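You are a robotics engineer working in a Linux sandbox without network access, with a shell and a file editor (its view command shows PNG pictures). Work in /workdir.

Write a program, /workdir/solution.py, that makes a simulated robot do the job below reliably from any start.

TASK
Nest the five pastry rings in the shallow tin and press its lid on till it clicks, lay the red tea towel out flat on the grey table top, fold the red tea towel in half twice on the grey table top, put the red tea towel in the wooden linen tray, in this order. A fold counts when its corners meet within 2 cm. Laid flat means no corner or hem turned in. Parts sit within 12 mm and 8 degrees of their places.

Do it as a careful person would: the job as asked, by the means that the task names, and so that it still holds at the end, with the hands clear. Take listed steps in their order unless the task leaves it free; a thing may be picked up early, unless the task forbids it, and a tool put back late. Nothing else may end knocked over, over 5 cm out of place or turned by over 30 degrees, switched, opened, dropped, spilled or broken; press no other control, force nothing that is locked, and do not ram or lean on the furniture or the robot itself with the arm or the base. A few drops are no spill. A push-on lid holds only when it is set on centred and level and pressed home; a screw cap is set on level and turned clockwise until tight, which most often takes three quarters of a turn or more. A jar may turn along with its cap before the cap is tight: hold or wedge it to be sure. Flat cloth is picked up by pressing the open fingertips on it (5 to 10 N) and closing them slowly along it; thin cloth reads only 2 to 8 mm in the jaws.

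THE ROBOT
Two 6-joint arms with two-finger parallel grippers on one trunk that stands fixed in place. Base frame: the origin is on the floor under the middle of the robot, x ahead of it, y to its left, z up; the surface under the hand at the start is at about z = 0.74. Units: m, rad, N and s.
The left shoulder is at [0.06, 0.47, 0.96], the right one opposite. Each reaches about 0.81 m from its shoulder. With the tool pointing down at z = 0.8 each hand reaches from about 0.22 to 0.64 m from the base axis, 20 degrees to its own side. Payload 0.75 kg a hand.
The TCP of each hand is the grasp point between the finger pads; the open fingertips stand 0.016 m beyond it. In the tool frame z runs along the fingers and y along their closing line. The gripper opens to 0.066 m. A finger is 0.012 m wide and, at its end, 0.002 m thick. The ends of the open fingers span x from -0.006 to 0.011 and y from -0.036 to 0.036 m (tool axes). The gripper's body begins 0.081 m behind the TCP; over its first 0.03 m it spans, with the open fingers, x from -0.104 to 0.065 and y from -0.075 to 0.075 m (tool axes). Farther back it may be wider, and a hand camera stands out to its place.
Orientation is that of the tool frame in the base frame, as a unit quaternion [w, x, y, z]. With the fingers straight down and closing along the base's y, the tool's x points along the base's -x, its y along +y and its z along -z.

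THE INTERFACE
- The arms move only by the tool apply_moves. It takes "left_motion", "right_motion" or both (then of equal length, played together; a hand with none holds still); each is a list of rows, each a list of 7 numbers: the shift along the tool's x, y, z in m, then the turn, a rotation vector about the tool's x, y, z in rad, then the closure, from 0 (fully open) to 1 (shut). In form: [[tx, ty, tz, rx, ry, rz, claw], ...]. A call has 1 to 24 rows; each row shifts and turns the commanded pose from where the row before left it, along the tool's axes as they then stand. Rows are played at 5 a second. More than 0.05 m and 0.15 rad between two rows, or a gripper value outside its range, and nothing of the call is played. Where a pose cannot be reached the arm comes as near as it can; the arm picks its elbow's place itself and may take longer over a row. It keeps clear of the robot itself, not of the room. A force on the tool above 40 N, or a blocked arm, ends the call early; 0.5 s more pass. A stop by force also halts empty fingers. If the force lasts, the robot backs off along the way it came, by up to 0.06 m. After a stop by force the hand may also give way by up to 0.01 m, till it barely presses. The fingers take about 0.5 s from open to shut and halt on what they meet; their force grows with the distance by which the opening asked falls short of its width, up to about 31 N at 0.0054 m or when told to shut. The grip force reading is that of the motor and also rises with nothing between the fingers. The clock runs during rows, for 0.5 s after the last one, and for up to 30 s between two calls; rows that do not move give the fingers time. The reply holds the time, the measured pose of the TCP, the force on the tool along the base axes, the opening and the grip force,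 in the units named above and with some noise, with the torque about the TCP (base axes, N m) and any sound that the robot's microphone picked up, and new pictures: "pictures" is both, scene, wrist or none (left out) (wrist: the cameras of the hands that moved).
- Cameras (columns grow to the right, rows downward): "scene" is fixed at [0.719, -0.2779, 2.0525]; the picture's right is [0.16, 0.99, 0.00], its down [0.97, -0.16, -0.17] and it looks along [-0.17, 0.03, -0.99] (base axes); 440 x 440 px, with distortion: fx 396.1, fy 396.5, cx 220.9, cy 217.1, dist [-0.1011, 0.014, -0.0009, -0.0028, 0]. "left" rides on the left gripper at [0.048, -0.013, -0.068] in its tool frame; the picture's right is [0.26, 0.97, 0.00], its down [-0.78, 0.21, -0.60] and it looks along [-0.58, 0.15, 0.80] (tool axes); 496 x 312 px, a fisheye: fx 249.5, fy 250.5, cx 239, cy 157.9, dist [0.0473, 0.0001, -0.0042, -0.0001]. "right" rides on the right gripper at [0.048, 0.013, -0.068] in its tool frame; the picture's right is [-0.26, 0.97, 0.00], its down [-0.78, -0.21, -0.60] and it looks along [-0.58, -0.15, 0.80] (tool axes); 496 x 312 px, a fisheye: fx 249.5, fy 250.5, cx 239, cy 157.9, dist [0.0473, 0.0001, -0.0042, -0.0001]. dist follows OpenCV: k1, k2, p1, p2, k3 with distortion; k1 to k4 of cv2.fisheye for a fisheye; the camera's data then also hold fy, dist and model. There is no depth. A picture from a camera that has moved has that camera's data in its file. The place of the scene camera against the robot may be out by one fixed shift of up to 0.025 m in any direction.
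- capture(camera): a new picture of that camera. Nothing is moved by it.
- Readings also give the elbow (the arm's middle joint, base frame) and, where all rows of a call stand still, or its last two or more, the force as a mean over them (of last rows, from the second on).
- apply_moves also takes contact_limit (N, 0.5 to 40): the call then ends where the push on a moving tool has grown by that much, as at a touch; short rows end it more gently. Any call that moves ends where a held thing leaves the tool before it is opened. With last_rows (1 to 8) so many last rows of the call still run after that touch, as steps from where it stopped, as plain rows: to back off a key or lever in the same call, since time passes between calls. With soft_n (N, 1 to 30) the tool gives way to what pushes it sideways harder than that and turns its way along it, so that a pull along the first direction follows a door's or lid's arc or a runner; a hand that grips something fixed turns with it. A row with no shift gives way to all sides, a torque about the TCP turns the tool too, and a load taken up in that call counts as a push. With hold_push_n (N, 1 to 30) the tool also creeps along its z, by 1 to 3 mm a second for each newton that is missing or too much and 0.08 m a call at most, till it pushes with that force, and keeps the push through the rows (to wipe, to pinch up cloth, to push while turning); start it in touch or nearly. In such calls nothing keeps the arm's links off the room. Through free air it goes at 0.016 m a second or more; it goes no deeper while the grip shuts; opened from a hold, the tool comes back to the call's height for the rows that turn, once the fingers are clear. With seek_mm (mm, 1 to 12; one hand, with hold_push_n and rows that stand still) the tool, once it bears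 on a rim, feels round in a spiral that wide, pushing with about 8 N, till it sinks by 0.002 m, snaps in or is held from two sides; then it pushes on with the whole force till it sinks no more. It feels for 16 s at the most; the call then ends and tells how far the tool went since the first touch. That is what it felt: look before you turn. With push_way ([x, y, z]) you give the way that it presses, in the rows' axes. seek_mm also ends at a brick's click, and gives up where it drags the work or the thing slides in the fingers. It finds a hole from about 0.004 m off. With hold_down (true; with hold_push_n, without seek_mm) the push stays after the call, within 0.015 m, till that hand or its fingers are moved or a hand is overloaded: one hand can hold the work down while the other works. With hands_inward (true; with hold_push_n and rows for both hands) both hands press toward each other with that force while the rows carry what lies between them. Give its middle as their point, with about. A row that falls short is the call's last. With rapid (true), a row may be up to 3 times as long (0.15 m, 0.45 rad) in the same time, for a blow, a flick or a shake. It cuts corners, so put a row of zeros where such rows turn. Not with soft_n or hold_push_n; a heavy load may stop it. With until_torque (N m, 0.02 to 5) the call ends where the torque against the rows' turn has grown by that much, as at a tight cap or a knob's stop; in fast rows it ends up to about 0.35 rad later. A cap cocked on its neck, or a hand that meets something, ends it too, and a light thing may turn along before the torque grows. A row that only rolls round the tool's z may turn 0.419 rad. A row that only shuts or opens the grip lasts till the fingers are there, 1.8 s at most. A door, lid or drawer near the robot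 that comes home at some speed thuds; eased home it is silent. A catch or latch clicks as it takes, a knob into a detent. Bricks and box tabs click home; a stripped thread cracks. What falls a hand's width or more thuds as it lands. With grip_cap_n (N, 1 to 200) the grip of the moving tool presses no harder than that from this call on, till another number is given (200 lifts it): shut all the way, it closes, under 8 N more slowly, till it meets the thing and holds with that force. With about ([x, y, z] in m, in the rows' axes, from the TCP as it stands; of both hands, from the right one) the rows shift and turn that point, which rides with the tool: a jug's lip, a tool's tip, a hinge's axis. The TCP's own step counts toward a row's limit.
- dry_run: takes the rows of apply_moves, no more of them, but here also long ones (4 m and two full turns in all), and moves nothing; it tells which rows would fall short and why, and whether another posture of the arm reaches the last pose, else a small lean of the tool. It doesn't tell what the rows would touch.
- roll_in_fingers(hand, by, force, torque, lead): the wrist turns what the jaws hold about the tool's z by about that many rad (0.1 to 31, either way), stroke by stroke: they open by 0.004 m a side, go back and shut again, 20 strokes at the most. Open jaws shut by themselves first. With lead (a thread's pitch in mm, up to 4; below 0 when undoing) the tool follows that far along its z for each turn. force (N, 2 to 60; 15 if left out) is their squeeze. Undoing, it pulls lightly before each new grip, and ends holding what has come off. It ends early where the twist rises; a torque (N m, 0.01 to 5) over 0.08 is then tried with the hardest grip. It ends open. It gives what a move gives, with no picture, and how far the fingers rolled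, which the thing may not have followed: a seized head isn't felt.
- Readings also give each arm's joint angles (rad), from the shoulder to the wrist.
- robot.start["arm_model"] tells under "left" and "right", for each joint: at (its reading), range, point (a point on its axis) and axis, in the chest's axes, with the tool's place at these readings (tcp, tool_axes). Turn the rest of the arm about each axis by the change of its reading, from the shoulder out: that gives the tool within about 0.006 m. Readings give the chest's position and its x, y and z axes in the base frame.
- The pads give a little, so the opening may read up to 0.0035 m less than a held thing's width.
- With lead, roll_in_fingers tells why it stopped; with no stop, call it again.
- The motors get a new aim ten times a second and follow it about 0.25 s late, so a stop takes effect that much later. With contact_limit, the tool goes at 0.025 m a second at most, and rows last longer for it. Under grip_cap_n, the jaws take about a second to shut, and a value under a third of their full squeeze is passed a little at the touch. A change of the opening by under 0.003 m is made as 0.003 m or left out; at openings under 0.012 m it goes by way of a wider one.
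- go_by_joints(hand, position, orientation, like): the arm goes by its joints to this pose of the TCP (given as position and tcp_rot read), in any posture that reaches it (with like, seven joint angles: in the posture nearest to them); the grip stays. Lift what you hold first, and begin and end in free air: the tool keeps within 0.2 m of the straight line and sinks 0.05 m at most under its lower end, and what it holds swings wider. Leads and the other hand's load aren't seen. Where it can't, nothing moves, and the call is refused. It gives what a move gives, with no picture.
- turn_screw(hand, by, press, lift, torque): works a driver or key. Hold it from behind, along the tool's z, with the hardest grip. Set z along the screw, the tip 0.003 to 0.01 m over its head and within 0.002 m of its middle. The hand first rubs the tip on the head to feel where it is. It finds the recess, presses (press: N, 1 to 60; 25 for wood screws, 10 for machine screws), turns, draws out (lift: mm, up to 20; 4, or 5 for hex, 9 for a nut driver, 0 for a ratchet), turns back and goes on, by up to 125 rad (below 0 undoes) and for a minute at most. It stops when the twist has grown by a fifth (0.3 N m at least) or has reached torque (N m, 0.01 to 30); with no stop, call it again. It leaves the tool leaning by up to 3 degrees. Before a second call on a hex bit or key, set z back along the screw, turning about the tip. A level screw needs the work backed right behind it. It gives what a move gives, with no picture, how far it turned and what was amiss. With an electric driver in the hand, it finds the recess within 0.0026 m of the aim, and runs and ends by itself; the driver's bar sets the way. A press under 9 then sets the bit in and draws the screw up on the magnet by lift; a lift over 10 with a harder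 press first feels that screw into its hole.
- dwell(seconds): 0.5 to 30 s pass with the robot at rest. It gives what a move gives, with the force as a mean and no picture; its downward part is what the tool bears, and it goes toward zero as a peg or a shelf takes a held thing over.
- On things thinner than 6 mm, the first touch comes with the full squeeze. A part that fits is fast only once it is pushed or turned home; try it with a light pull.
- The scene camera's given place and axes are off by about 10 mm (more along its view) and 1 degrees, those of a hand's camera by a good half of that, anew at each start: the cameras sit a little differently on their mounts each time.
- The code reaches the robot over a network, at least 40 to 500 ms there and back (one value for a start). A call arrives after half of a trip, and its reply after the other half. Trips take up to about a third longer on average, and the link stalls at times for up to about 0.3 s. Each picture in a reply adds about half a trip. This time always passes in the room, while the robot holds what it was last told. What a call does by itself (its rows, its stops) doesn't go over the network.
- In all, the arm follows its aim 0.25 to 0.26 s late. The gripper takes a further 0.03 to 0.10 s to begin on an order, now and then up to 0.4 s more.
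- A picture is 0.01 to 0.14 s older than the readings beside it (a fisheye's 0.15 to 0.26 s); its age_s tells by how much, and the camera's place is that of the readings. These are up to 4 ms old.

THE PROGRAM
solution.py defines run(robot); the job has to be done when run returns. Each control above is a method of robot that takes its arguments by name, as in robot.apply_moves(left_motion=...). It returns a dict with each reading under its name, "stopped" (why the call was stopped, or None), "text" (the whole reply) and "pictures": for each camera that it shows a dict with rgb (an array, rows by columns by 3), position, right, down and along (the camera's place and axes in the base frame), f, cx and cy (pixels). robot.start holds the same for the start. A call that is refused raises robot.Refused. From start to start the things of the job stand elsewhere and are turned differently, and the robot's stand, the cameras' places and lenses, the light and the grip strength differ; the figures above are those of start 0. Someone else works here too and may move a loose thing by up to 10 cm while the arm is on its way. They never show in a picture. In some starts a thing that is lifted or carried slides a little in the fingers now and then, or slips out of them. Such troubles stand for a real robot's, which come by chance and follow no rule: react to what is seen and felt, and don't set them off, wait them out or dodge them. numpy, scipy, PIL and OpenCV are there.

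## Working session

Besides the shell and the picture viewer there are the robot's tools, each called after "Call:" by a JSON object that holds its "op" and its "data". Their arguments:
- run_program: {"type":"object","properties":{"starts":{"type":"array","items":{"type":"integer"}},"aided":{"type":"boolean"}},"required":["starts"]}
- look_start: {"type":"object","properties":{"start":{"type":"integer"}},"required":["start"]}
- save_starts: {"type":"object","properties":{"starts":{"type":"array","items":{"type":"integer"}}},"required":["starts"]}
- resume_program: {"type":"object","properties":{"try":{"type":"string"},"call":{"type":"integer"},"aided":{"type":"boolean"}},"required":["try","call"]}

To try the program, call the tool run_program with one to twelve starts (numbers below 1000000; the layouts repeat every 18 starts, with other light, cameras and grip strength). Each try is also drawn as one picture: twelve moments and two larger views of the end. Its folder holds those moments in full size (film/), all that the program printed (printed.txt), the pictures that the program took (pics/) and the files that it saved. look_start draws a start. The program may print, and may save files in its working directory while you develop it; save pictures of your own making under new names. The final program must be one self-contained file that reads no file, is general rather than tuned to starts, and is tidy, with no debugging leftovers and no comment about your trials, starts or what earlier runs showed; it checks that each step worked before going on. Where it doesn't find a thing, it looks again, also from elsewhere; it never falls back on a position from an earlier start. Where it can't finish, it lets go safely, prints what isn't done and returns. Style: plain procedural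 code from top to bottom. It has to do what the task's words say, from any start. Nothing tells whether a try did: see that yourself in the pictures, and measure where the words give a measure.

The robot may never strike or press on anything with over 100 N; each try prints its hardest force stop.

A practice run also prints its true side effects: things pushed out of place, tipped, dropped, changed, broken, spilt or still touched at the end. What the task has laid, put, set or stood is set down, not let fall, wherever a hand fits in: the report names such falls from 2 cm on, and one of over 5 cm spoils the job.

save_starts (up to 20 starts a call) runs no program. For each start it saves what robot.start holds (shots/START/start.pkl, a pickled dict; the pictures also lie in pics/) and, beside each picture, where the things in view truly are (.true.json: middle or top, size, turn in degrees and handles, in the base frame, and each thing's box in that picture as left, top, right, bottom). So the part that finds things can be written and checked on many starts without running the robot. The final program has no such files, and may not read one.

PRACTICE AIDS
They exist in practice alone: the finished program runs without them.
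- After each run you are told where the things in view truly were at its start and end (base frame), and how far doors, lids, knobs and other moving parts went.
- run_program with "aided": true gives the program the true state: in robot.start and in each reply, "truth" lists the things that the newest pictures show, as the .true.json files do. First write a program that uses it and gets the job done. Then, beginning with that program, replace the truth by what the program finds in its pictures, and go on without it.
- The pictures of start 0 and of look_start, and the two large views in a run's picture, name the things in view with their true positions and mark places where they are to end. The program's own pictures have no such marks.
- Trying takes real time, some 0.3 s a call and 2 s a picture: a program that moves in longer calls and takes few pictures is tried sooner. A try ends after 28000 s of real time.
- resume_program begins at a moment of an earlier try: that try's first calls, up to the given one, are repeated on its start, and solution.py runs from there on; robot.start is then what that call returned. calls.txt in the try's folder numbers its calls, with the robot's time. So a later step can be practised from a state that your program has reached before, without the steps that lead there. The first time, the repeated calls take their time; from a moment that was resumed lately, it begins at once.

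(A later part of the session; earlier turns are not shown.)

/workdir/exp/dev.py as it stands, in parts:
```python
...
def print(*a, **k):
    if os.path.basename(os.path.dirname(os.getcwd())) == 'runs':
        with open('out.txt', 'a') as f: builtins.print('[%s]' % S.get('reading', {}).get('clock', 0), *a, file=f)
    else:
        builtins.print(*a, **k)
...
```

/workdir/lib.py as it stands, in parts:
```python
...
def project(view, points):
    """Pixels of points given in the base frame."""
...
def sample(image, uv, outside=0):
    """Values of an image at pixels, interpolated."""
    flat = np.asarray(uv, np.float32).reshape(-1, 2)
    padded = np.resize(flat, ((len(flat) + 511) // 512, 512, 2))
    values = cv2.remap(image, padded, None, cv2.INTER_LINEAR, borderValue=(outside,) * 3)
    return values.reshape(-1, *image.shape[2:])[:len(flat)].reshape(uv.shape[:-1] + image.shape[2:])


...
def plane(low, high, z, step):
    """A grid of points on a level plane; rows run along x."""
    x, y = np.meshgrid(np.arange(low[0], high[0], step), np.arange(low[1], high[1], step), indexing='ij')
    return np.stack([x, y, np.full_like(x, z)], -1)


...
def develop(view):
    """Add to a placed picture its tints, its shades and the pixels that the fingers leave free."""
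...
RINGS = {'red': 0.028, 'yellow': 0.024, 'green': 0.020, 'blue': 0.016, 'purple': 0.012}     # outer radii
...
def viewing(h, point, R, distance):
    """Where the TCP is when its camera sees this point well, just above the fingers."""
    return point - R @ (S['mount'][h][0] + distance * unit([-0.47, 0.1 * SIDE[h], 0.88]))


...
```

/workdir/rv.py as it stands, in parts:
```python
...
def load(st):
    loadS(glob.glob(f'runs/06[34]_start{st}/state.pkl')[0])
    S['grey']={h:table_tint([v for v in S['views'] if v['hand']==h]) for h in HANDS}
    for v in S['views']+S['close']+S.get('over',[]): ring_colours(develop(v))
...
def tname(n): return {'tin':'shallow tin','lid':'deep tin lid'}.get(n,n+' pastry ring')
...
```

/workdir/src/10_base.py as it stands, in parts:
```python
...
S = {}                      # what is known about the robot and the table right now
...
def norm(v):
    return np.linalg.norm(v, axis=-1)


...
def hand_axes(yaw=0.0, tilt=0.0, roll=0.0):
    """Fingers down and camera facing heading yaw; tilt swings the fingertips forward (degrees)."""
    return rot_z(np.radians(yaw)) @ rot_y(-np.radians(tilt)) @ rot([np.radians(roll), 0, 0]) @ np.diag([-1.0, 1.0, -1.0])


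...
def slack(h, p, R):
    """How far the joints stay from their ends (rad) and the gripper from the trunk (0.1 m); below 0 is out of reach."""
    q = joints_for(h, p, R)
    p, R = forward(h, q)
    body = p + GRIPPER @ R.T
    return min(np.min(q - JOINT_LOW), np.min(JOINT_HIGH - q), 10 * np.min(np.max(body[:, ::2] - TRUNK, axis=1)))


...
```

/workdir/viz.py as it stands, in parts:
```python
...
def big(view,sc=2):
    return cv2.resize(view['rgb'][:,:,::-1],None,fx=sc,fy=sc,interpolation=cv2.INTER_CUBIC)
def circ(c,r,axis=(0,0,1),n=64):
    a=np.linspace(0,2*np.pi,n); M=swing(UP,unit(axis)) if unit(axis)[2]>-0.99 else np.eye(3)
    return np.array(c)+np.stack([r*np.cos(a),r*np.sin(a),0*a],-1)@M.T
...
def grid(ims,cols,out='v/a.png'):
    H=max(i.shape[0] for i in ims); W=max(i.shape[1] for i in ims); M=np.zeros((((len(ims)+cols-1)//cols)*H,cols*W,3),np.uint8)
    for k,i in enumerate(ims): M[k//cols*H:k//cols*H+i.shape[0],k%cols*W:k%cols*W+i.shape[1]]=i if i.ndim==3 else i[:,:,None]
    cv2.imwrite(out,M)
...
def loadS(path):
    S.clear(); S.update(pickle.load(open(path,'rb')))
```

```bash
cd /workdir && cat src/50_round.py
```

```text
# ---------------------------------------------------------------- seeing the rings, the tin and the lid

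RINGS = {'red': 0.028, 'yellow': 0.024, 'green': 0.020, 'blue': 0.016, 'purple': 0.012}     # outer radii
RING_HEIGHT = 0.030
WALL = 0.002
SEEN, SURE = 0.33, 0.52     # scores of a fit
TUBES = {name: [(r - WALL, r, 0.0, RING_HEIGHT)] for name, r in RINGS.items()}     # radii and heights of the parts
TUBES['tin'] = [(0.0, 0.035, 0.0, 0.004), (0.030, 0.035, 0.004, 0.006), (0.030, 0.0306, 0.006, 0.0135)]
TUBES['lid'] = [(0.0, 0.034, 0.0, 0.031), (0.0, 0.0323, 0.031, 0.0335), (0.0, 0.0063, 0.0335, 0.0415),
                (0.0, 0.011, 0.0415, 0.0523)]
EDGES = {name: [(r - 0.0003, 0.0), (r - WALL, 0.0), (r, RING_HEIGHT), (r - WALL, RING_HEIGHT)]
         for name, r in RINGS.items()}
EDGES['tin'] = [(0.035, 0.006), (0.0303, 0.0135), (0.030, 0.004)]
EDGES['lid'] = [(0.034, 0.0), (0.034, 0.031), (0.0323, 0.0335), (0.0063, 0.0335), (0.011, 0.0415), (0.0108, 0.0523)]
TINTS = {   # against the table's tint; the plain ones are table, wood, tub and other cloth
    'red': [(0.62, -0.25), (1.0, -0.15)], 'yellow': [(0.2, -0.7), (0.25, -1.3)],
    'green': [(-0.02, -0.45), (-0.22, -0.36), (-0.5, -0.7)],
    'blue': [(0.02, 0.18), (-0.12, 0.36), (-0.45, 0.52)], 'purple': [(0.33, 0.22), (0.6, 0.8)],
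    'plain': [(0.0, 0.0), (0.12, -0.16), (0.24, -0.31), (0.35, -0.45), (-0.13, 0.11), (-0.27, 0.22), (-0.45, -0.02)]}


def ring_colours(view):
    """Add to a picture each pixel's likeness to each ring."""
    t = view['tint']
    away = {name: np.min([norm(t - np.float32(m)) for m in marks], axis=0) for name, marks in TINTS.items()}
    for name in RINGS:
        rival = np.min([d for other, d in away.items() if other != name], axis=0)
        view[name] = np.clip(0.5 + (rival - away[name]) / 0.3, 0, 1)
    return view


def crosses(name, pose, eye, points, margin=0.0, until=1.0):
    """Whether the rays from the eye to the points (or so many times as far) pass through a round thing."""
    M = swing(UP, pose[1])
    o, d = (eye - pose[0]) @ M, (points - eye) @ M
    nearest = -(d[:, :2] @ o[:2]) / np.maximum(norm(d[:, :2]) ** 2, 1e-12)
    hit = np.zeros(len(points), bool)
    for inner, outer, low, high in TUBES[name]:
        t = (np.array([[low - margin], [high + margin]]) - o[2]) / (d[:, 2] + 1e-12)
        t0, t1 = np.maximum(t.min(0), 0), np.minimum(t.max(0), until)
        r0, r1, least = (norm(o[:2] + k[:, None] * d[:, :2]) for k in (t0, t1, np.clip(nearest, t0, t1)))
        hit |= (t0 < t1) & (least < outer + margin) & (np.maximum(r0, r1) > inner - margin)
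    return hit


def outline(name, pose, eye, others):
    """The visible edges of a round thing: points, normals across the line of sight, and the side the thing is on."""
    foot, axis = pose
    M = swing(UP, axis)
    points, tangents = [], []
    for r, z in EDGES[name]:
        a = np.linspace(0, 2 * np.pi, int(20 + 1200 * r), endpoint=False)
        points.append(np.c_[r * np.cos(a), r * np.sin(a), z + 0 * a])
        tangents.append(np.c_[-np.sin(a), np.cos(a), 0 * a])
    o = (eye - foot) @ M
    for _, r, low, high in TUBES[name]:
        if high - low > 0.011 and norm(o[:2]) > 1.2 * r:
            z = np.arange(low + 0.002, high - 0.001, 0.003)
            for a in np.arctan2(o[1], o[0]) + np.array([-1, 1]) * np.arccos(r / norm(o[:2])):
                points.append(np.c_[r * np.cos(a) + 0 * z, r * np.sin(a) + 0 * z, z])
                tangents.append(np.tile(UP, (len(z), 1)))
    points = foot + np.concatenate(points) @ M.T
    normals = unit(np.cross(points - eye, np.concatenate(tangents) @ M.T))
    side = crosses(name, pose, eye, points + 0.0005 * normals, until=9) * 1 \
        - crosses(name, pose, eye, points - 0.0005 * normals, until=9)
    seen = ~crosses(name, pose, eye, points, margin=-0.0003) & ((side != 0) | (name not in RINGS))
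    for other, place in others.items():
        seen &= ~crosses(other, place, eye, points, margin=0.0004)
    return points[seen], normals[seen], side[seen]


def edge_profiles(name, view, points, normals, side, reach):
    """How much each offset along the normals (half pixels, up to reach) looks like an edge of this thing."""
    offsets = np.arange(-reach - 1.5, reach + 1.75, 0.5)
    pixel = norm(points - view['place']) / view['f']
    uv = project(view, points[:, None] + (pixel[:, None] * normals)[:, None] * offsets[:, None])
    shade, free = sample(view['shade'], uv), sample(view['free'], uv)
    strength = norm(shade[:, 4:-2] - shade[:, 2:-4])
    strength = strength / (strength + 0.08)
    if name in RINGS:
        like = sample(view[name], uv)
        strength *= np.clip(side[:, None] * (like[:, 6:] - like[:, :-6]) * 2, 0, 1)
    return strength * (np.minimum(free[:, 6:], free[:, :-6]) > 0.99), offsets[3:-3], pixel, free[:, len(offsets) // 2] > 0.99


def fit_round(name, pose, views, reaches=(8, 5, 3, 2, 1.5), others=None, trust=None):
    """Lay the outline of a round thing on its edges in the pictures. Returns its foot and axis, and a score to 1.

    trust is the information matrix (shift, turn about the middle) with which the given pose is known."""
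    half = TUBES[name][-1][3] / 2
    middle, axis = pose[0] + half * pose[1], pose[1]
    trust = np.diag([0.02] * 3 + [0.5] * 3) ** 2 if trust is None else trust
    prior = np.linalg.inv(trust)
    moved, score = np.zeros(6), 0.0
    for reach in reaches:
        slopes, misses, weights, scores = [], [], [], []
        for view in views:
            points, normals, side = outline(name, (middle - half * axis, axis), view['place'], others or {})
            if len(points) < 5:
                continue
            strength, offsets, pixel, free = edge_profiles(name, view, points, normals, side, reach)
            liking = strength ** 2 * np.exp(-(offsets / reach) ** 2)
            peak = liking * (np.abs(offsets - offsets[liking.argmax(1)][:, None]) < 1.1) * liking
            slopes.append(np.c_[normals, np.cross(points - middle, normals)] / pixel[:, None])
            misses.append(peak @ offsets / (peak.sum(1) + 1e-12))
            weights.append(liking.max(1))
            scores.append(strength[free, len(offsets) // 2])
        if not slopes:
            break
        J, miss, weight = np.concatenate(slopes), np.concatenate(misses), np.concatenate(weights)
        step = np.zeros(6)
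        for _ in range(4):
            w = 0.3 * weight / (1 + ((miss - J @ step) / (0.25 * reach + 0.2)) ** 2) / (0.1 * reach ** 2 + 0.2)
            step = np.linalg.solve(J.T @ (w[:, None] * J) + prior, J.T @ (w * miss) - prior @ moved)
        moved += step
        middle, axis = middle + step[:3], rot(step[3:]) @ axis
        score = np.concatenate(scores).sum() / max(len(np.concatenate(scores)), 30)
    return (middle - half * axis, axis), score


def peaks(field, count, apart):
    """The places of the highest local tops of a field."""
    tops = np.argwhere((field == ndimage.maximum_filter(field, apart)) & (field > 0))
    return tops[np.argsort(-field[tuple(tops.T)])[:count]]


def ring_kernel(radius, step, width, sides):
    """A filter that answers to a circle of this radius against circles larger or smaller by each of sides."""
    g = np.arange(-int(0.05 / step), int(0.05 / step) + 1) * step
    bands = [np.exp(-((np.hypot(*np.meshgrid(g, g)) - radius - d) / width) ** 2) for d in (0, *sides)]
    bands = [band / band.sum() for band in bands]
    return (bands[0] - np.mean(bands[1:], axis=0)).astype(np.float32)


def hunches(name, views):
    """Places on the table where one of the pictures shows something like this thing."""
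    step, found = 0.0015, []
    height = {'tin': 0.754, 'lid': 0.792}.get(name, 0.777)
    P = plane((0.12, -0.16), (0.80, 0.56), height, step)
    for view in views:
        uv = project(view, P)
        free = sample(view['free'], uv) * (norm(P - view['place']) < 0.48)
        if name in RINGS:
            field, kernel = sample(view[name], uv), ring_kernel(RINGS[name] - 0.001, step, 0.003, (0.014,))
        elif name == 'lid':
            field = -sample(cv2.GaussianBlur(view['shade'].max(2), (0, 0), 1), uv)
            kernel = ring_kernel(0.004, step, 0.005, (0.014, 0.019))
        else:
            shade = cv2.GaussianBlur(sample(view['shade'], uv), (0, 0), 0.7)
            field = np.hypot(norm(np.gradient(shade, axis=0)), norm(np.gradient(shade, axis=1)))
            field, kernel = field / (field + 0.03), ring_kernel(0.033, step, 0.0035, (-0.014, 0.011))
        answer = cv2.filter2D(field * free, -1, kernel) * (cv2.filter2D(free, -1, np.abs(kernel)) > 1.85)
        answer[P[..., 0] < 0.18] = 0
        found += [(answer[i, j], P[i, j], view) for i, j in peaks(answer, 3, 15)]
    places = []
    for _, p, view in sorted(found, key=lambda f: -f[0]):
        if all(norm(p - other) > 0.012 for other in places):
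            places.append(p)
    return places[:7]


def stances(name, place):
    """Poses in which a thing seen about here may rest: level, leaning on the board's edge, or on its side."""
    half = TUBES[name][-1][3] / 2
    poses = [(at_height(place, z), UP) for z in (0.741, 0.752)]
    for way in range(0, 360, 90):
        axis = unit(UP + (0.16 if name == 'lid' else 0.36) * level(way))
        poses.append((at_height(place, 0.746 + half) - half * axis, axis))
    if name in RINGS:
        poses += [(at_height(place, 0.742 + RINGS[name]) - half * level(way), level(way)) for way in (0, 45, 90, 135)]
    return poses


def showing(views, point, count):
    """The pictures that show a point from nearest by."""
    good = [v for v in views if sample(v['free'], project(v, point)[None])[0] > 0.5]
    return sorted(good, key=lambda v: norm(v['place'] - point))[:count]


def best_stance(name, place, views, others):
    """The best fit of a thing seen about this place, whichever way it rests."""
    trust = np.diag([0.01] * 3 + [0.3] * 3) ** 2
    rough = [fit_round(name, pose, views, (10, 7, 5, 3), others, trust) for pose in stances(name, place)]
    fine = [fit_round(name, pose, views, (4, 3, 2, 1.5), others, trust) for pose, _ in sorted(rough, key=second)[-3:]]
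    pose, score = max(fine, key=second)
    if pose[1][2] < 0:
        pose = (pose[0] + TUBES[name][-1][3] * pose[1], -pose[1])
    return pose, score * (0.73 < middle_of(name, pose)[2] < 0.83)


def second(pair):
    return pair[1]


def search_round(name, views, others):
    """The pose at which the pictures show this thing best, and its score."""
    best = (None, 0.0)
    for place in hunches(name, views):
        near = showing(views, place, 4)
        if len(near) > 1 and (name in RINGS or all(norm((place - foot)[:2]) > 0.025 for foot, _ in others.values())):
            best = max(best, best_stance(name, place, near, others), key=second)
        if best[1] > SURE:
            break
    return best


def middle_of(name, pose):
    return pose[0] + TUBES[name][-1][3] / 2 * pose[1]
```

```bash
cd /workdir && cat src/60_nest.py exp/e42.py exp/dev.py viz.py rv.py last.sh
```

```text
# ---------------------------------------------------------------- nesting the rings and closing the tin

ARM = 'left'                # the arm on whose side they lie
PAD_X = 0.0035              # the middle of the finger pads in the tool's x
ABOVE_ALL = 0.86            # a height of the TCP at which a held thing clears the others
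TIN_FLOOR = 0.004
OVERVIEW = [(0.27, 0.29, -10, -25), (0.29, 0.10, -60, -20), (0.47, 0.10, -40, -5), (0.47, 0.30, -10, -5)]


def viewing(h, point, R, distance):
    """Where the TCP is when its camera sees this point well, just above the fingers."""
    return point - R @ (S['mount'][h][0] + distance * unit([-0.47, 0.1 * SIDE[h], 0.88]))


def held_pose(view=None):
    p, R = view['tool'] if view else tool(ARM)
    return p + R @ S['held'][1], R @ S['held'][2]


def picture(reply=None):
    """A picture from the working hand; what that hand holds is masked."""
    view = ring_colours(look(ARM, reply))
    view['with held'] = view['free'].copy()
    if S['held']:
        foot, axis = held_pose(view)
        a = np.linspace(0, 2 * np.pi, 32)
        _, r, low, high = TUBES[S['held'][0]][0]
        hull = np.concatenate([np.c_[(r + 0.001) * np.cos(a), (r + 0.001) * np.sin(a), z + 0 * a] for z in (low, high)])
        cover(view, foot + hull @ swing(UP, axis).T, view['free'])
    return view


def fly_and_look(pose, height=ABOVE_ALL, **options):
    return picture(fly(ARM, pose, height, rest=2, pictures='wrist', **options))


def overview(shift=0.0):
    views = []
    for x, y, yaw, tilt in OVERVIEW:
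        R = hand_axes(yaw + 500 * shift, tilt)
        views.append(fly_and_look((viewing(ARM, np.array([x + abs(shift), y + shift, 0.75]), R, 0.27), R)))
    return views


def others_than(*names):
    held = S['held'][:1] if S['held'] else ()
    return {name: pose for name, pose in S['things'].items() if name not in names + held}


def note(name, pose):
    """Keep where a thing is; the rings in the tin go along with it."""
    if name == 'tin' and name in S['things']:
        for ring in filter(nested, RINGS):
            S['things'][ring] = (S['things'][ring][0] + pose[0] - S['things'][name][0], pose[1])
    S['things'][name] = pose


def nested(name):
    if name not in S['things'] or 'tin' not in S['things'] or S['held'] and S['held'][0] == name:
        return False
    (foot, axis), (base, up) = S['things'][name], S['things']['tin']
    return (norm((foot - base)[:2]) < 0.011 and abs(foot[2] - base[2] - TIN_FLOOR) < 0.0045
            and degrees_between(axis, up) < 7)


def find(name, views=None):
    """Search the table for a thing, from several sets of places if need be."""
    inside = [ring for ring in RINGS if nested(ring)] if name == 'tin' else []
    for shift in (0.0, 0.04, -0.04):
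        views = views or overview(shift)
        if inside:
            pose, score = search_round(inside[0], views, {})
            if score > SEEN:
                pose = fit_round(name, (pose[0] - TIN_FLOOR * UP, UP), showing(views, pose[0], 4), (5, 3, 2),
                                 {inside[0]: pose}, np.diag([0.002] * 3 + [0.02] * 3) ** 2)[0]
        else:
            pose, score = search_round(name, views, others_than(name))
        print('find', name, score, pose)
        if score > SEEN:
            return note(name, pose)
        views = None
    raise Trouble(f'the {name} part was not found')


def close_look(point, turn, distance):
    """A picture of a point from near by, with the hand turned from the arm's own heading by about this much."""
    yaw = heading(point - shoulder(ARM)) + turn
    choices = []
    for more in (0, -20, 20, -40, 40, -70, 70):
        for tilt in range(-30, 46, 10):
            R = hand_axes(yaw + more, tilt)
            p = viewing(ARM, point, R, distance)
            choices.append((abs(more) / 40 + abs(tilt - 5) / 30, R, [raised((p, R), 0.835)[0], at_height(p, ABOVE_ALL)]))
    R = handiest(ARM, choices)
    return fly_and_look(raised((viewing(ARM, point, R, distance), R), 0.835), 0.835, claw=0)


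def inspect(name):
    """Look at a thing from two sides, near by; search for it anew if it is not where it was."""
    for _ in range(4):
        place = middle_of(name, S['things'][name])
        views = [close_look(place, turn, 0.15 if name == 'lid' else 0.14) for turn in (40, -10)]
        others = others_than(name)
        pose, score = fit_round(name, S['things'][name], views, (12, 8, 5, 4, 3, 2, 1.5), others)
        if score < SURE:
            pose, score = max((pose, score), best_stance(name, middle_of(name, pose), views, others), key=second)
        latest = fit_round(name, pose, views[-1:], (1.5,), others)[1]
        trace('inspect', name, pose, score, views, latest)
        if min(score, latest) > SEEN:
            note(name, pose)
            return views
        find(name)
    raise Trouble(f'the {name} part could not be seen clearly')


def finger_room(name, p, R, width):
    """How far the open fingers and the gripper at this pose stay from the other things."""
    points = p + np.r_[finger_points(width, 1), finger_points(width, -1), GRIPPER - 0.015 * unit(GRIPPER) * UP] @ R.T
    room = 1.0
    for other, (foot, axis) in others_than(name).items():
        along = (points - foot) @ axis
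        across = norm(points - foot - along[:, None] * axis)
        room = min(room, np.min(np.maximum(across - TUBES[other][0][1], along - TUBES[other][-1][3])))
    return room


def take(name, choices, width, size):
    """Grip a thing in the best of these ways (cost, TCP, axes) and lift it. True if it is in the hand."""
    back = 0.03
    ranked = [(cost + 300 * max(0.0, 0.006 - finger_room(name, p, R, width)), R,
               [p, p - back * R[:, 2], at_height(p, ABOVE_ALL)]) for cost, p, R in choices]
    R = handiest(ARM, ranked)
    p = next(p for _, p, axes in choices if axes is R)
    foot, axis = S['things'][name]
    out = axis if axis[2] > 0.7 else UP
    fly(ARM, (p + back * out, R), 0.835, claw=claw_for(width))
    settle(ARM, p + 0.014 * out, R, within=0.0012, tries=2)
    settle(ARM, p, R, within=0.0012, tries=2, speed=0.05)
    p, R = tool(ARM)
    jaws({ARM: size + 0.002}, rows=2)
    jaws({ARM: 0.0}, rows=1)
    print('take', name, 'gap', gap(ARM), S['reading'][ARM + '_grip_force'], 'tilt', degrees_between(-R[:, 2], axis))
    travel({ARM: [(p + 0.015 * out, R), (at_height(p, ABOVE_ALL), R)]}, speed=0.12)
    if not holding(size):
        jaws({ARM: JAW}, rows=1)
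        return False
    S['held'] = (name, R.T @ (foot - p), R.T @ axis)
    return True


def holding(size):
    return size - 0.0055 < gap(ARM) < size + 0.004


def top_grips(name, height, beyond):
    """Grips across a thing's axis at this height, the fingertips reaching so far past it."""
    foot, axis = S['things'][name]
    point, lean = foot + height * axis, swing(UP, axis)
    choices = []
    for turn in range(-105, 106, 15):
        for tilt in range(-30, 50, 5):
            R = lean @ hand_axes(heading(point - shoulder(ARM)) + turn, tilt)
            choices.append((abs(turn) / 200 + abs(tilt) / 25, point - R @ [PAD_X, 0, TIP - beyond], R))
    return choices


def measure_held(view, reaches=(10, 6, 4, 3, 2, 1.5)):
    """Find in a picture how the thing sits in the hand. True if it is there."""
    name, (p, R) = S['held'][0], view['tool']
    turned = block_diag(R, R)
    trust = turned @ np.diag([0.004, 0.002, 0.003, 0.04, 0.2, 0.1]) ** 2 @ turned.T
    (foot, axis), score = fit_round(name, held_pose(view), [dict(view, free=view['with held'])], reaches, trust=trust)
    trace('held', name, (foot, axis), score, [view], R.T @ (foot - p), R.T @ axis)
    S['held'] = (name, R.T @ (foot - p), R.T @ axis)
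    return score > SEEN


def upright(foot, yaw):
    """The tool pose at which the held thing stands level with its foot here."""
    R = hand_axes(yaw)
    R = swing(R @ S['held'][2], UP) @ R
    return foot - R @ S['held'][1], R


def placing_yaw(foot):
    """The heading with which the hand best sets the held thing down here."""
    own = heading(foot - shoulder(ARM))
    choices = []
    for turn in range(-120, 121, 10):
        p, R = upright(foot, own + turn)
        choices.append((abs(turn) / 90, R, [p, p + 0.06 * UP]))
    R = handiest(ARM, choices)
    return own + range(-120, 121, 10)[[choice[1] is R for choice in choices].index(True)]


def measure_target(name, views, reaches):
    """Find the tin, or a ring in it, anew in these pictures. True if it is there."""
    trust = np.diag([0.004, 0.004, 0.0007, 0.01, 0.01, 0.01]) ** 2
    others = others_than(name, 'lid')
    pose, score = fit_round(name, (S['things'][name][0], UP), views, reaches, others, trust)
    trace('target', name, pose, score, views)
    if score > SEEN:
        note(name, pose)
    return score > SEEN


def let_go(width):
    jaws({ARM: width}, rows=2)
    S['things'][S['held'][0]] = held_pose()
    S['held'] = None


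def insert(name, target):
    """Lower the held ring into the tin or the next larger ring, by sight, and let it go."""
    size, blocked = 2 * RINGS[name], 0
    for _ in range(6):
        floor = S['things']['tin'][0][2] + TIN_FLOOR
        rim = S['things'][target][0][2] + TUBES[target][-1][3]
        yaw = placing_yaw(at_height(S['things'][target][0], floor))
        view = fly_and_look(upright(at_height(S['things'][target][0], rim + 0.03) + 0.012 * level(yaw), yaw))
        if not (holding(size) and (measure_held(view) or measure_held(view, (25, 16, 10, 6, 4, 3, 2, 1.5)))):
            break
        if not measure_target(target, [picture_again(view)], (14, 9, 6, 4, 3, 2, 1.5)):
            find('tin')
            continue
        for _ in range(4):
            view = picture(settle(ARM, *upright(at_height(S['things'][target][0], rim + 0.005), yaw), within=1, speed=0.07, rest=1, pictures='wrist'))
            there = measure_held(view, (5, 3, 2, 1.5)) and measure_target(target, [view], (4, 3, 2, 1.5))
            off = norm((held_pose()[0] - S['things'][target][0])[:2])
            print('off', off)
            if not there or off < 0.0012:
                break
        if not there:
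            continue
        rim = S['things'][target][0][2] + TUBES[target][-1][3]
        p, R = upright(at_height(S['things'][target][0], floor + 0.001), yaw)
        lowest = min((p + np.r_[finger_points(size, 1), finger_points(size, -1)] @ R.T)[:, 2])
        low = floor + 0.001 + max(0.0, rim + 0.002 - lowest)
        for z in (rim + 0.002, rim - 0.002, (rim + low) / 2 - 0.002, low):
            reply = settle(ARM, *upright(at_height(S['things'][target][0], z), yaw), within=1, speed=0.04, pictures='wrist' if z == low else None)
            print('down', ((held_pose()[0] - at_height(S['things'][target][0], z)) * 1000).round(1), S['reading'][ARM + '_contact_force'])
        measure_held(picture(reply), (8, 5, 3, 2, 1.5))
        foot, axis = held_pose()
        if foot[2] < min(low + 0.004, rim - 0.004) and degrees_between(axis, UP) < 7:
            let_go(size + 0.008)
            S['things'][name] = (at_height(foot, floor), UP)
            return
        print('blocked')
    if S['held'] and not holding(size):
        S['held'] = None


def picture_again(view):
    return view


def nest_rings():
    order = list(RINGS)
    for _ in range(12):
        name = next((ring for ring in order if not nested(ring)), None)
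        if name is None:
            return
        inspect(name)
        if nested(name):
            continue
        size = 2 * RINGS[name]
        if take(name, top_grips(name, RING_HEIGHT - 0.0045, 0.0045), min(JAW, size + 0.016), size):
            insert(name, (['tin'] + order)[order.index(name)])
            if S['held']:
                raise Trouble('stuck')
            p, R = tool(ARM)
            view = picture(move(ARM, p + 0.04 * UP, R, claw=0, rest=1, pictures='wrist'))
            pose, score = fit_round(name, S['things'][name], [view], (10, 6, 4, 3, 2, 1.5), others_than(name), np.diag([0.004, 0.004, 0.003, 0.1, 0.1, 0.1]) ** 2)
            trace('check', name, pose, score, [view])
            note(name, pose)
    raise Trouble('the rings would not nest')
import traceback
def run(robot):
    quick(robot); S['held'] = None; S['things'] = {}
    S['grey'] = {h: table_tint([v for v in S['views'] if v['hand'] == h]) for h in HANDS}
    try:
        fly('right', (np.array([0.3, -0.35, 1.0]), hand_axes(20)), 1.0, claw=0)
        views = S['over'] = overview()
        for name in ('lid', *RINGS, 'tin'): find(name, views)
        inspect('tin')
        nest_rings()
    except Exception:
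        print(traceback.format_exc())
    save(); savelog()


# ---- development harness
import pickle, time, os
np.set_printoptions(precision=4, suppress=True, linewidth=200)
LOG = []
_call = call
def call(control, **arguments):
    reply = _call(control, **arguments)
    if control != 'capture':
        S['n'] = S.get('n', 0) + 1
    LOG.append(dict(control=control, n=S.get('n', 0), r={k: v for k, v in reply.items() if k != 'text'}, cmd=dict(S['command']), claw=dict(S['claw']), tag=S.get('tag', '')))
    return reply
def save(name='state'):
    pickle.dump({k: v for k, v in S.items() if k != 'robot'}, open(name + '.pkl', 'wb'))
    print('saved', name, 'at call', S.get('n'), 'clock', S['reading']['clock'])
def savelog():
    pickle.dump(LOG, open('log.pkl', 'wb'))
def restore(robot, path):
    S.update(pickle.load(open(path, 'rb')))
    S['robot'] = robot
    S['reading'] = {**S['reading'], **robot.start}
def show(h, p=None, tag=''):
    P, R = tool(h)
    r = S['reading']
    print(tag, h, r['clock'], 'at', P, '' if p is None else 'err %s' % np.round((P - p) * 1000, 1), 'F', r[h + '_contact_force'], 'gap', gap(h), r[h + '_grip_force'])
def truth():
    r = call('capture', camera='scene')
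    return {t['name']: t for t in r['truth']}
def start_number():
    return int(os.getcwd().split('start')[-1].split('_')[0])
def quick(robot):
    begin(robot)
    path = '/workdir/cal/%d.pkl' % start_number()
    if os.path.exists(path):
        S.update(pickle.load(open(path, 'rb')))
        return False
    S['views'] = survey()
    pickle.dump({k: S[k] for k in ('errors', 'mount', 'fingers', 'views')}, open(path, 'wb'))
    return True
def towel_truth(tag=''):
    t = truth().get('red tea towel')
    if t is None:
        print(tag, 'towel not in view'); return None
    c = np.array(t['own_corners'])
    print(tag, 'towel', c.round(3).tolist(), 'open', t['lies_open'], 'top', t['top_z'], 'sides', norm(c - np.roll(c, -1, 0)).round(3), {k: v for k, v in t.items() if k not in ('own_corners', 'corners', 'name', 'box', 'lies_open', 'top_z', 'centre')})
    return c
import builtins, sys
def print(*a, **k):
    if os.path.basename(os.path.dirname(os.getcwd())) == 'runs':
        with open('out.txt', 'a') as f: builtins.print('[%s]' % S.get('reading', {}).get('clock', 0), *a, file=f)
    else:
        builtins.print(*a, **k)
def rejoin(robot, folder):
    restore(robot, '/workdir/runs/%s/state.pkl' % folder)
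    log = pickle.load(open('/workdir/runs/%s/log.pkl' % folder, 'rb'))
    entry = [l for l in log if l['control'] != 'capture' and l['r'].get('clock', 0) <= robot.start['clock'] + 0.01][-1]
    S['command'], S['claw'], S['adrift'] = dict(entry['cmd']), dict(entry['claw']), set()
    S['reading'] = {**S['reading'], **entry['r'], **robot.start}
    print('rejoined at', entry['r']['clock'], robot.start['clock'])
def tname(n): return {'tin':'shallow tin','lid':'deep tin lid'}.get(n,n+' pastry ring')
def trace(what, name, pose, score, views, *more):
    T = {t['name']: t for t in S['reading'].get('truth', [])}.get(tname(name))
    print(what, name, 'score %.2f' % score, 'foot', (pose[0] * 1000).round(1), 'tilt %.1f' % degrees_between(pose[1], UP), '' if T is None else 'true %s %s' % (((middle_of(name, pose) - T['centre']) * 1000).round(), T['tilt']), *more)
    S.setdefault('trace', []).append(dict(what=what, name=name, pose=pose, score=score, clock=S['reading']['clock'], others=others_than(name), held=S['held'], views=[{k: v[k] for k in v if k not in ('tint', 'shade', 'free', 'with held', *RINGS)} for v in views]))
def save(name='state'):
    slim = lambda v: {k: v[k] for k in v if k not in ('tint', 'shade', 'free', 'with held', *RINGS)}
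    pickle.dump({k: ([slim(x) for x in v] if k in ('views', 'pics', 'over') else v) for k, v in S.items() if k != 'robot'}, open(name + '.pkl', 'wb'))
    print('saved', name, 'at call', S.get('n'), 'clock', S['reading']['clock'])
from lib import *
def big(view,sc=2):
    return cv2.resize(view['rgb'][:,:,::-1],None,fx=sc,fy=sc,interpolation=cv2.INTER_CUBIC)
def circ(c,r,axis=(0,0,1),n=64):
    a=np.linspace(0,2*np.pi,n); M=swing(UP,unit(axis)) if unit(axis)[2]>-0.99 else np.eye(3)
    return np.array(c)+np.stack([r*np.cos(a),r*np.sin(a),0*a],-1)@M.T
def line(im,uv,col,sc=2,closed=False):
    cv2.polylines(im,[np.round(((uv+0.5)*sc-0.5)*16).astype(np.int32)],closed,col,1,cv2.LINE_AA,4)
def dots(im,uv,col,sc=2,r=1):
    for p in np.reshape(uv,(-1,2)): cv2.circle(im,tuple(np.round((p+0.5)*sc-0.5).astype(int).tolist()),r,col,-1)
def grid(ims,cols,out='v/a.png'):
    H=max(i.shape[0] for i in ims); W=max(i.shape[1] for i in ims); M=np.zeros((((len(ims)+cols-1)//cols)*H,cols*W,3),np.uint8)
    for k,i in enumerate(ims): M[k//cols*H:k//cols*H+i.shape[0],k%cols*W:k%cols*W+i.shape[1]]=i if i.ndim==3 else i[:,:,None]
    cv2.imwrite(out,M)
def crop(im,uv,half,sc=2):
    c=(np.array(uv)*sc).astype(int); p=cv2.copyMakeBorder(im,half,half,half,half,0); c=np.clip(c,0,[im.shape[1],im.shape[0]])
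    return p[c[1]:c[1]+2*half,c[0]:c[0]+2*half]
def text(im,t):
    cv2.putText(im,str(t),(3,14),0,0.5,(0,255,255),1); return im
def loadS(path):
    S.clear(); S.update(pickle.load(open(path,'rb')))
from viz import *
def load(st):
    loadS(glob.glob(f'runs/06[34]_start{st}/state.pkl')[0])
    S['grey']={h:table_tint([v for v in S['views'] if v['hand']==h]) for h in HANDS}
    for v in S['views']+S['close']+S.get('over',[]): ring_colours(develop(v))
import glob
def tname(n): return {'tin':'shallow tin','lid':'deep tin lid'}.get(n,n+' pastry ring')
def draw(v,name,pose,sc=2,half=130,others={},im=None):
    im=big(v,sc) if im is None else im
    p,n,s=outline(name,pose,v['place'],others)
    dots(im,project(v,p),(255,255,255),sc,0)
    return crop(im,project(v,pose[0]+0.015*pose[1]),half,sc).copy() if half else im
def inview(v,p,m=20):
    uv=project(v,p); return m<uv[0]<496-m and m<uv[1]<312-m
#!/bin/bash
cd /workdir; n=$(ls runs | tail -1 | cut -c1-3); for d in runs/${n}_*; do echo "== $d $(tail -1 $d/calls.txt)"; cut -c1-${1:-200} $d/out.txt; done
```

```bash
cd /workdir && cat t45.py && ls runs/065_start39 runs/065_start39/film | head -40 && cat > t50.py <<'E'
from rv import *
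ims=[]
for st in (37,39):
    loadS(f'runs/065_start{st}/state.pkl')
    ims+=[big(v,1) for v in S['over']]
grid(ims,4)
E
python3 t50.py
```

```text
from rv import *
import sys
for st in map(int,sys.argv[1:]):
    load(st); vs=[v for v in S['views'] if v['hand']=='left']+[v for v in S['close'] if v['name'] in ('shallow tin',)]
    others={}; t0=time.time(); out=[]
    for name in ('lid','red','yellow','green','blue','purple','tin'):
        t=S['T'][tname(name)]; c=np.array(t['centre'])
        pose,sc=search_round(name,vs,others)
        if pose is None: out.append(name+' NONE'); continue
        others[name]=pose
        out.append('%s %.0f %d/%d %.2f'%(name,1000*norm(middle_of(name,pose)-c),degrees_between(pose[1],UP),t['tilt'],sc))
    print(st,' | '.join(out),'%.0fs'%(time.time()-t0))
runs/065_start39:
calls.txt
film
film.png
log.pkl
out.txt
pics
printed.txt
solution.py
state.pkl

runs/065_start39/film:
00_0s.png
01_5s.png
02_5s.png
03_11s.png
04_20s.png
05_20s.png
06_26s.png
07_26s.png
08_33s.png
09_40s.png
10_40s.png
11_43s.png
```

View /workdir/v/a.png

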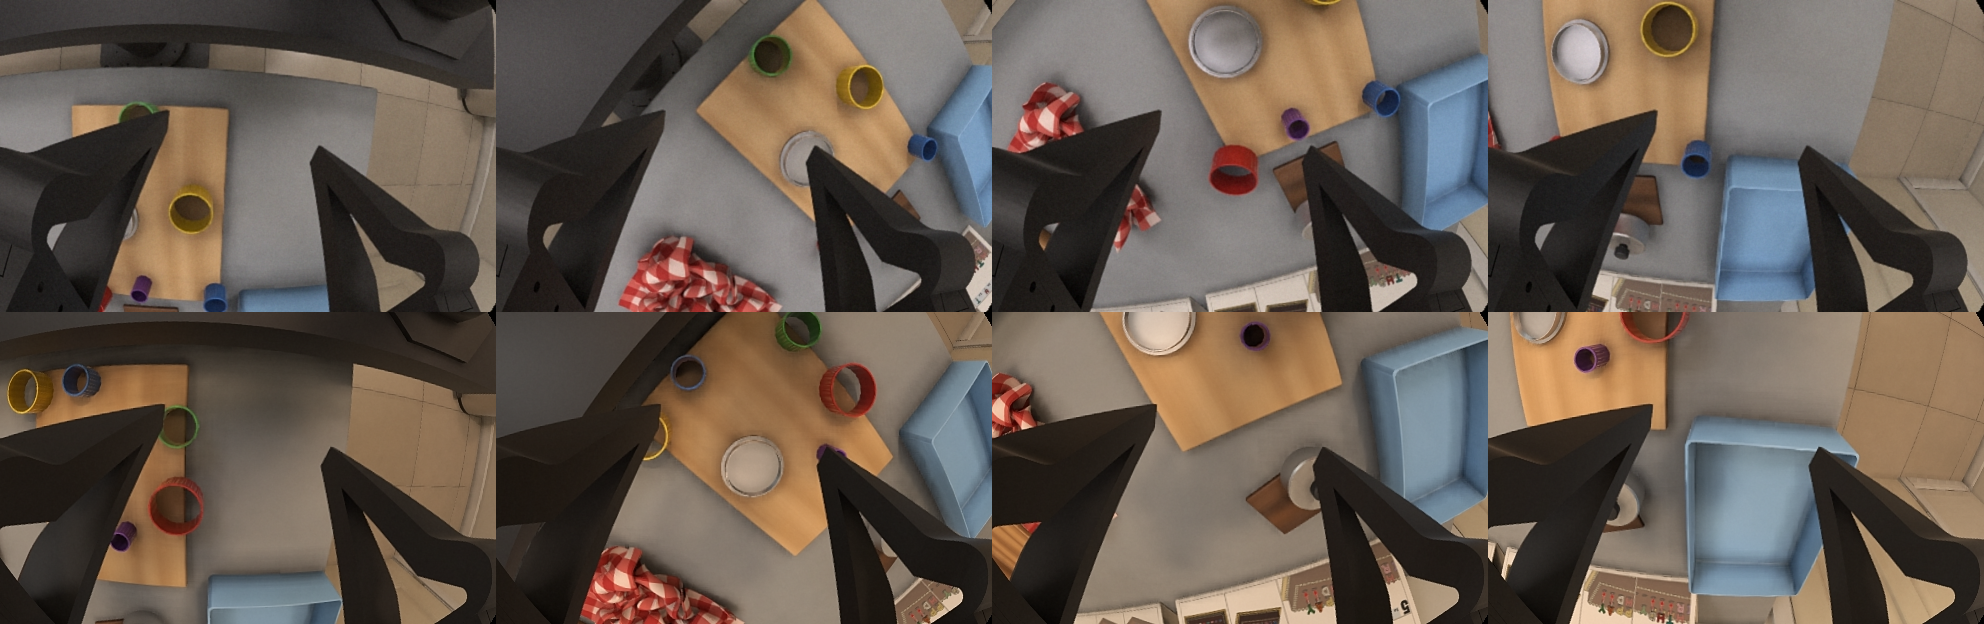

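```bash
cd /workdir && cat t31.py | head -20; cat > t51.py <<'E'
from rv import *
import json
for st in range(18):
    T={}
    for f in glob.glob(f'shots/{st}/pics/*.true.json'):
        d=json.load(open(f)); d=d if isinstance(d,list) else d.get('things',d)
        for t in d: T[t['name']]=t
    s=''
    for n in ('tin','lid',*RINGS):
        t=T.get(tname(n))
        s+=' %s(%3d,%3d,%3d t%2d)'%(n[:2],*(np.array(t['centre'])*1000),t['tilt']) if t else ' %s -'%n
    b=[t for k,t in T.items() if 'board' in k]
    print(st,s,[(np.round(t['centre'],3)[:2].tolist(),t.get('turn')) for t in b])
print(b, list(T))
E
python3 t51.py
```

```text
from viz import *
import json,glob
def things(st):
    T={}
    for f in glob.glob(f'shots/{st}/pics/*.true.json')+glob.glob(f'shots/{(st+18)%36}/pics/*.true.json'):
        for t in json.load(open(f))['things']: T[t['name']]=t
    return T
def rect(t):
    return np.array([[1,1],[1,-1],[-1,-1],[-1,1]])*np.array(t['size'][:2])/2@rot_z(np.radians(t['yaw']))[:2,:2].T+t.get('centre',t.get('top'))[:2]
if __name__=='__main__':
  for st in range(18):
    T=things(st)
    b=rect(T['pastry board']); tr=rect(T['wooden linen tray']); co=rect(T['wooden coaster']); tin=T['shallow tin']['centre']
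    L=np.r_[b,co,circ(tin,0.035)[:,:2]]
    best=max((((L@level(a+90)[:2]).min()-(tr@level(a+90)[:2]).max()),a) for a in range(-12,13))
    print(st,'edge %.3f'%(T['grey table top']['top'][0]-0.39),'board %.3f yaw %d'%(b[:,1].min(),T['pastry board']['yaw']),'tin %.3f'%(tin[1]-0.035),'coaster %.3f'%co[:,1].min(),'tray %.3f'%tr[:,1].max(),T['wooden linen tray']['centre'][:2],T['wooden linen tray']['yaw'],'slot %.3f'%(L[:,1].min()-tr[:,1].max()),'best',np.round(best,3),'straight+4cm %.3f'%(L[:,1].min()-T['wooden linen tray']['centre'][1]-0.13+0.04), 'table right', T['grey table top']['top'][1]-0.59, T['wooden linen tray']['size'])
0  ti(339, 64,759 t 0) li(594, 84,772 t 8) re(439, 94,767 t 0) ye(298,187,767 t 0) gr(226,109,767 t 0) bl(223, 54,767 t 0) pu(430,159,767 t 0) [([0.311, 0.111], None)]
1  ti(378,142,759 t 0) li(641,168,773 t11) re(512, 90,762 t15) ye(355,245,767 t 0) gr(259,188,767 t 0) bl(491,275,767 t 0) pu(481,174,767 t 0) [([0.378, 0.187], None)]
2  ti(259,143,759 t 0) li(546, 66,773 t11) re(366, 52,767 t 0) ye(345,186,767 t 0) gr(266,226,767 t 0) bl(413,212,767 t 0) pu(431,161,767 t 0) [([0.339, 0.131], None)]
3  ti(328, 92,759 t 0) li(550,166,773 t10) re(341,226,767 t 0) ye(219, 47,767 t 0) gr(258,227,767 t 0) bl(212,119,767 t 0) pu(382,162,767 t 0) [([0.328, 0.137], None)]
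4  ti(366,131,759 t 0) li(620,172,775 t 0) re(449, 93,767 t 0) ye(401,253,767 t 0) gr(241,251,767 t 0) bl(534,192,756 t90) pu(309,199,767 t 0) [([0.364, 0.176], None)]
5  ti(338,166,759 t 0) li(625,229,771 t 8) re(486,227,767 t 0) ye(371,332,767 t 0) gr(257,271,767 t 0) bl(243,141,761 t27) pu(456,371,752 t90) [([0.376, 0.244], None)]
6  ti(354,111,759 t 0) li(616,169,775 t 0) re(472, 95,767 t 0) ye(365,294,762 t20) gr(248,197,767 t 0) bl(430,274,767 t 0) pu(514,174,752 t90) [([0.361, 0.183], None)]
7  ti(401, 94,759 t 0) li(595,187,775 t 0) re(487,156,767 t 0) ye(323,269,767 t 0) gr(250,262,767 t 0) bl(290,167,767 t 0) pu(465,269,767 t 0) [([0.378, 0.187], None)]
8  ti(366,179,759 t 0) li(632,175,773 t11) re(499,171,767 t 0) ye(270,272,767 t 0) gr(437,336,762 t24) bl(277,152,767 t 0) pu(493,307,767 t 0) [([0.364, 0.224], None)]
9  ti(371, 85,757 t18) li(632,151,772 t10) re(502,132,767 t 0) ye(332,179,767 t 0) gr(308,259,767 t 0) bl(280, 94,767 t 0) pu(408,191,767 t 0) [([0.378, 0.187], None)]
10  ti(297, 83,757 t17) li(636,139,773 t11) re(476,136,767 t 0) ye(389,269,767 t 0) gr(281,278,767 t 0) bl(301,168,767 t 0) pu(306,219,767 t 0) [([0.382, 0.183], None)]
11  ti(332,100,759 t 0) li(629,218,771 t 8) re(484,217,767 t 0) ye(377,275,762 t20) gr(375,183,767 t 0) bl(249, 92,767 t 0) pu(261,174,767 t 0) [([0.363, 0.165], None)]
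12  ti(381,109,759 t 0) li(567,167,775 t 0) re(262,198,767 t 0) ye(378,242,767 t 0) gr(239,279,763 t28) bl(294,105,767 t 0) pu(295,259,767 t 0) [([0.357, 0.174], None)]
13  ti(378,142,759 t 0) li(548,223,771 t 8) re(498,116,767 t 0) ye(368,223,767 t 0) gr(247, 89,762 t24) bl(286,187,767 t 0) pu(451,268,767 t 0) [([0.378, 0.187], None)]
14  ti(374,134,759 t 0) li(638,173,774 t13) re(489, 81,764 t20) ye(352,262,767 t 0) gr(257,238,767 t 0) bl(269,157,767 t 0) pu(454,172,767 t 0) [([0.374, 0.179], None)]
15  ti(456,101,759 t 0) li(637,160,772 t 8) re(496,221,767 t 0) ye(406,296,763 t21) gr(260,215,767 t 0) bl(270,276,767 t 0) pu(363,207,767 t 0) [([0.378, 0.187], None)]
16  ti(333,114,759 t 0) li(596,162,774 t12) re(430,143,767 t 0) ye(371,253,767 t 0) gr(288,285,762 t24) bl(247,171,767 t 0) pu(502,229,767 t 0) [([0.368, 0.168], None)]
17  ti(351,115,759 t 0) li(577,113,772 t 9) re(470,163,767 t 0) ye(264,131,767 t 0) gr(323,294,763 t29) bl(311,223,767 t 0) pu(408,264,767 t 0) [([0.378, 0.187], None)]
[{'name': 'pastry board', 'centre': [0.378, 0.187, 0.746], 'size': [0.19, 0.27, 0.012], 'yaw': -90.0, 'tilt': 0, 'foot_top_z': [0.74, 0.752], 'box': [201, -6, 357, 159]}] ['shallow tin', 'purple pastry ring', 'blue pastry ring', 'green pastry ring', 'yellow pastry ring', 'red pastry ring', 'deep tin lid', 'red tea towel', 'grey table top', 'linen tray', 'wooden linen tray', 'pastry board']
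```

```bash
cd /workdir && cat > t52.py <<'E'
from rv import *
load(48)
v0=[v for v in S['views'] if v['hand']=='left'][0]
h='left'
def fake(p,R,g):
    pl,ax=S['mount'][h]
    v=dict(v0,place=p+R@pl,axes=R@ax,tool=(p,R),gap=g)
    return v
ims=[]
for g in (0.066,0.0):
    v=develop(fake(np.array([.3,.2,1]),hand_axes(),g)); print(g,v['free'].mean()); ims.append((v['free']*255).astype(np.uint8))
    if g: fo=v['free']
    else: fc=v['free']
grid(ims,2)
S['errors']['left']=np.zeros(24)
P=plane((0.18,0.0),(0.68,0.41),0.77,0.02).reshape(-1,3)
ring=circ((0,0,0),0.033,n=9)[:-1]
def quality(p,R,free):
    v=fake(p,R,0); uv=project(v,P[:,None]+ring)
    f=sample(free,uv).mean(1); d=norm(P-v['place'])
    return (f>0.8)*np.clip((0.42-d)/0.15,0,1), v['place']
for free,nm in ((fo,'open'),(fc,'shut')):
  C=[]
  for x in np.arange(0.22,0.62,0.05):
    for y in np.arange(0.05,0.36,0.06):
      for yaw in (-80,-60,-40,-20,0,20):
        for tilt in (-30,-20,-10,0,10):
            R=hand_axes(yaw,tilt); p=viewing(h,np.array([x,y,.75]),R,0.27)
            if slack(h,p,R)<0.15 or p[2]<0.88: continue
            q,pl=quality(p,R,free); C.append(((round(x,2),round(y,2),yaw,tilt),q,pl))
  Q=np.array([c[1] for c in C])
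  for n in (6,8):
    sel=list(np.random.RandomState(0).choice(len(C),n))
    val=lambda s: (1-np.exp(-s/1.2)).mean(-1)
    for it in range(6):
        for k in range(n):
            rest=[sel[j] for j in range(n) if j!=k]
            ok=np.array([min(norm(c[2]-C[j][2]) for j in rest)>0.07 for c in C])
            sel[k]=int(np.argmax(val(Q[rest].sum(0)+Q)*ok))
    cnt=(Q[sel]>0.4).sum(0)
    print(nm,n,val(Q[sel].sum(0)),[(cnt>=k).mean().round(2) for k in (1,2,3)],[tuple(map(float,C[j][0])) for j in sel])
E
python3 t52.py
```

```text
0.066 0.64625984
0.0 0.5154958
open 6 0.699315322873134 [np.float64(0.97), np.float64(0.7), np.float64(0.21)] [(0.27, 0.05, -20.0, -20.0), (0.47, 0.23, 20.0, -20.0), (0.37, 0.11, -20.0, -20.0), (0.57, 0.23, 20.0, 10.0), (0.52, 0.17, -40.0, 10.0), (0.27, 0.17, -20.0, -20.0)]
open 8 0.790450635856454 [np.float64(0.98), np.float64(0.88), np.float64(0.46)] [(0.27, 0.05, -20.0, -20.0), (0.42, 0.17, -40.0, -20.0), (0.57, 0.23, 20.0, -10.0), (0.27, 0.29, 0.0, -20.0), (0.57, 0.29, -60.0, -20.0), (0.27, 0.17, -20.0, -20.0), (0.37, 0.11, -20.0, -20.0), (0.52, 0.17, -40.0, 0.0)]
shut 6 0.6101598397550164 [np.float64(0.95), np.float64(0.43), np.float64(0.05)] [(0.42, 0.05, -80.0, 10.0), (0.42, 0.17, -60.0, 10.0), (0.57, 0.23, 20.0, 10.0), (0.42, 0.23, 20.0, 10.0), (0.52, 0.17, -60.0, 10.0), (0.27, 0.11, -20.0, -10.0)]
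shut 8 0.7070774841322336 [np.float64(0.99), np.float64(0.72), np.float64(0.15)] [(0.57, 0.23, 20.0, -10.0), (0.47, 0.17, -80.0, 10.0), (0.42, 0.05, -80.0, 10.0), (0.52, 0.17, 20.0, 10.0), (0.42, 0.23, -80.0, 10.0), (0.37, 0.23, 20.0, 10.0), (0.47, 0.05, -80.0, 0.0), (0.27, 0.17, -20.0, 0.0)]
```

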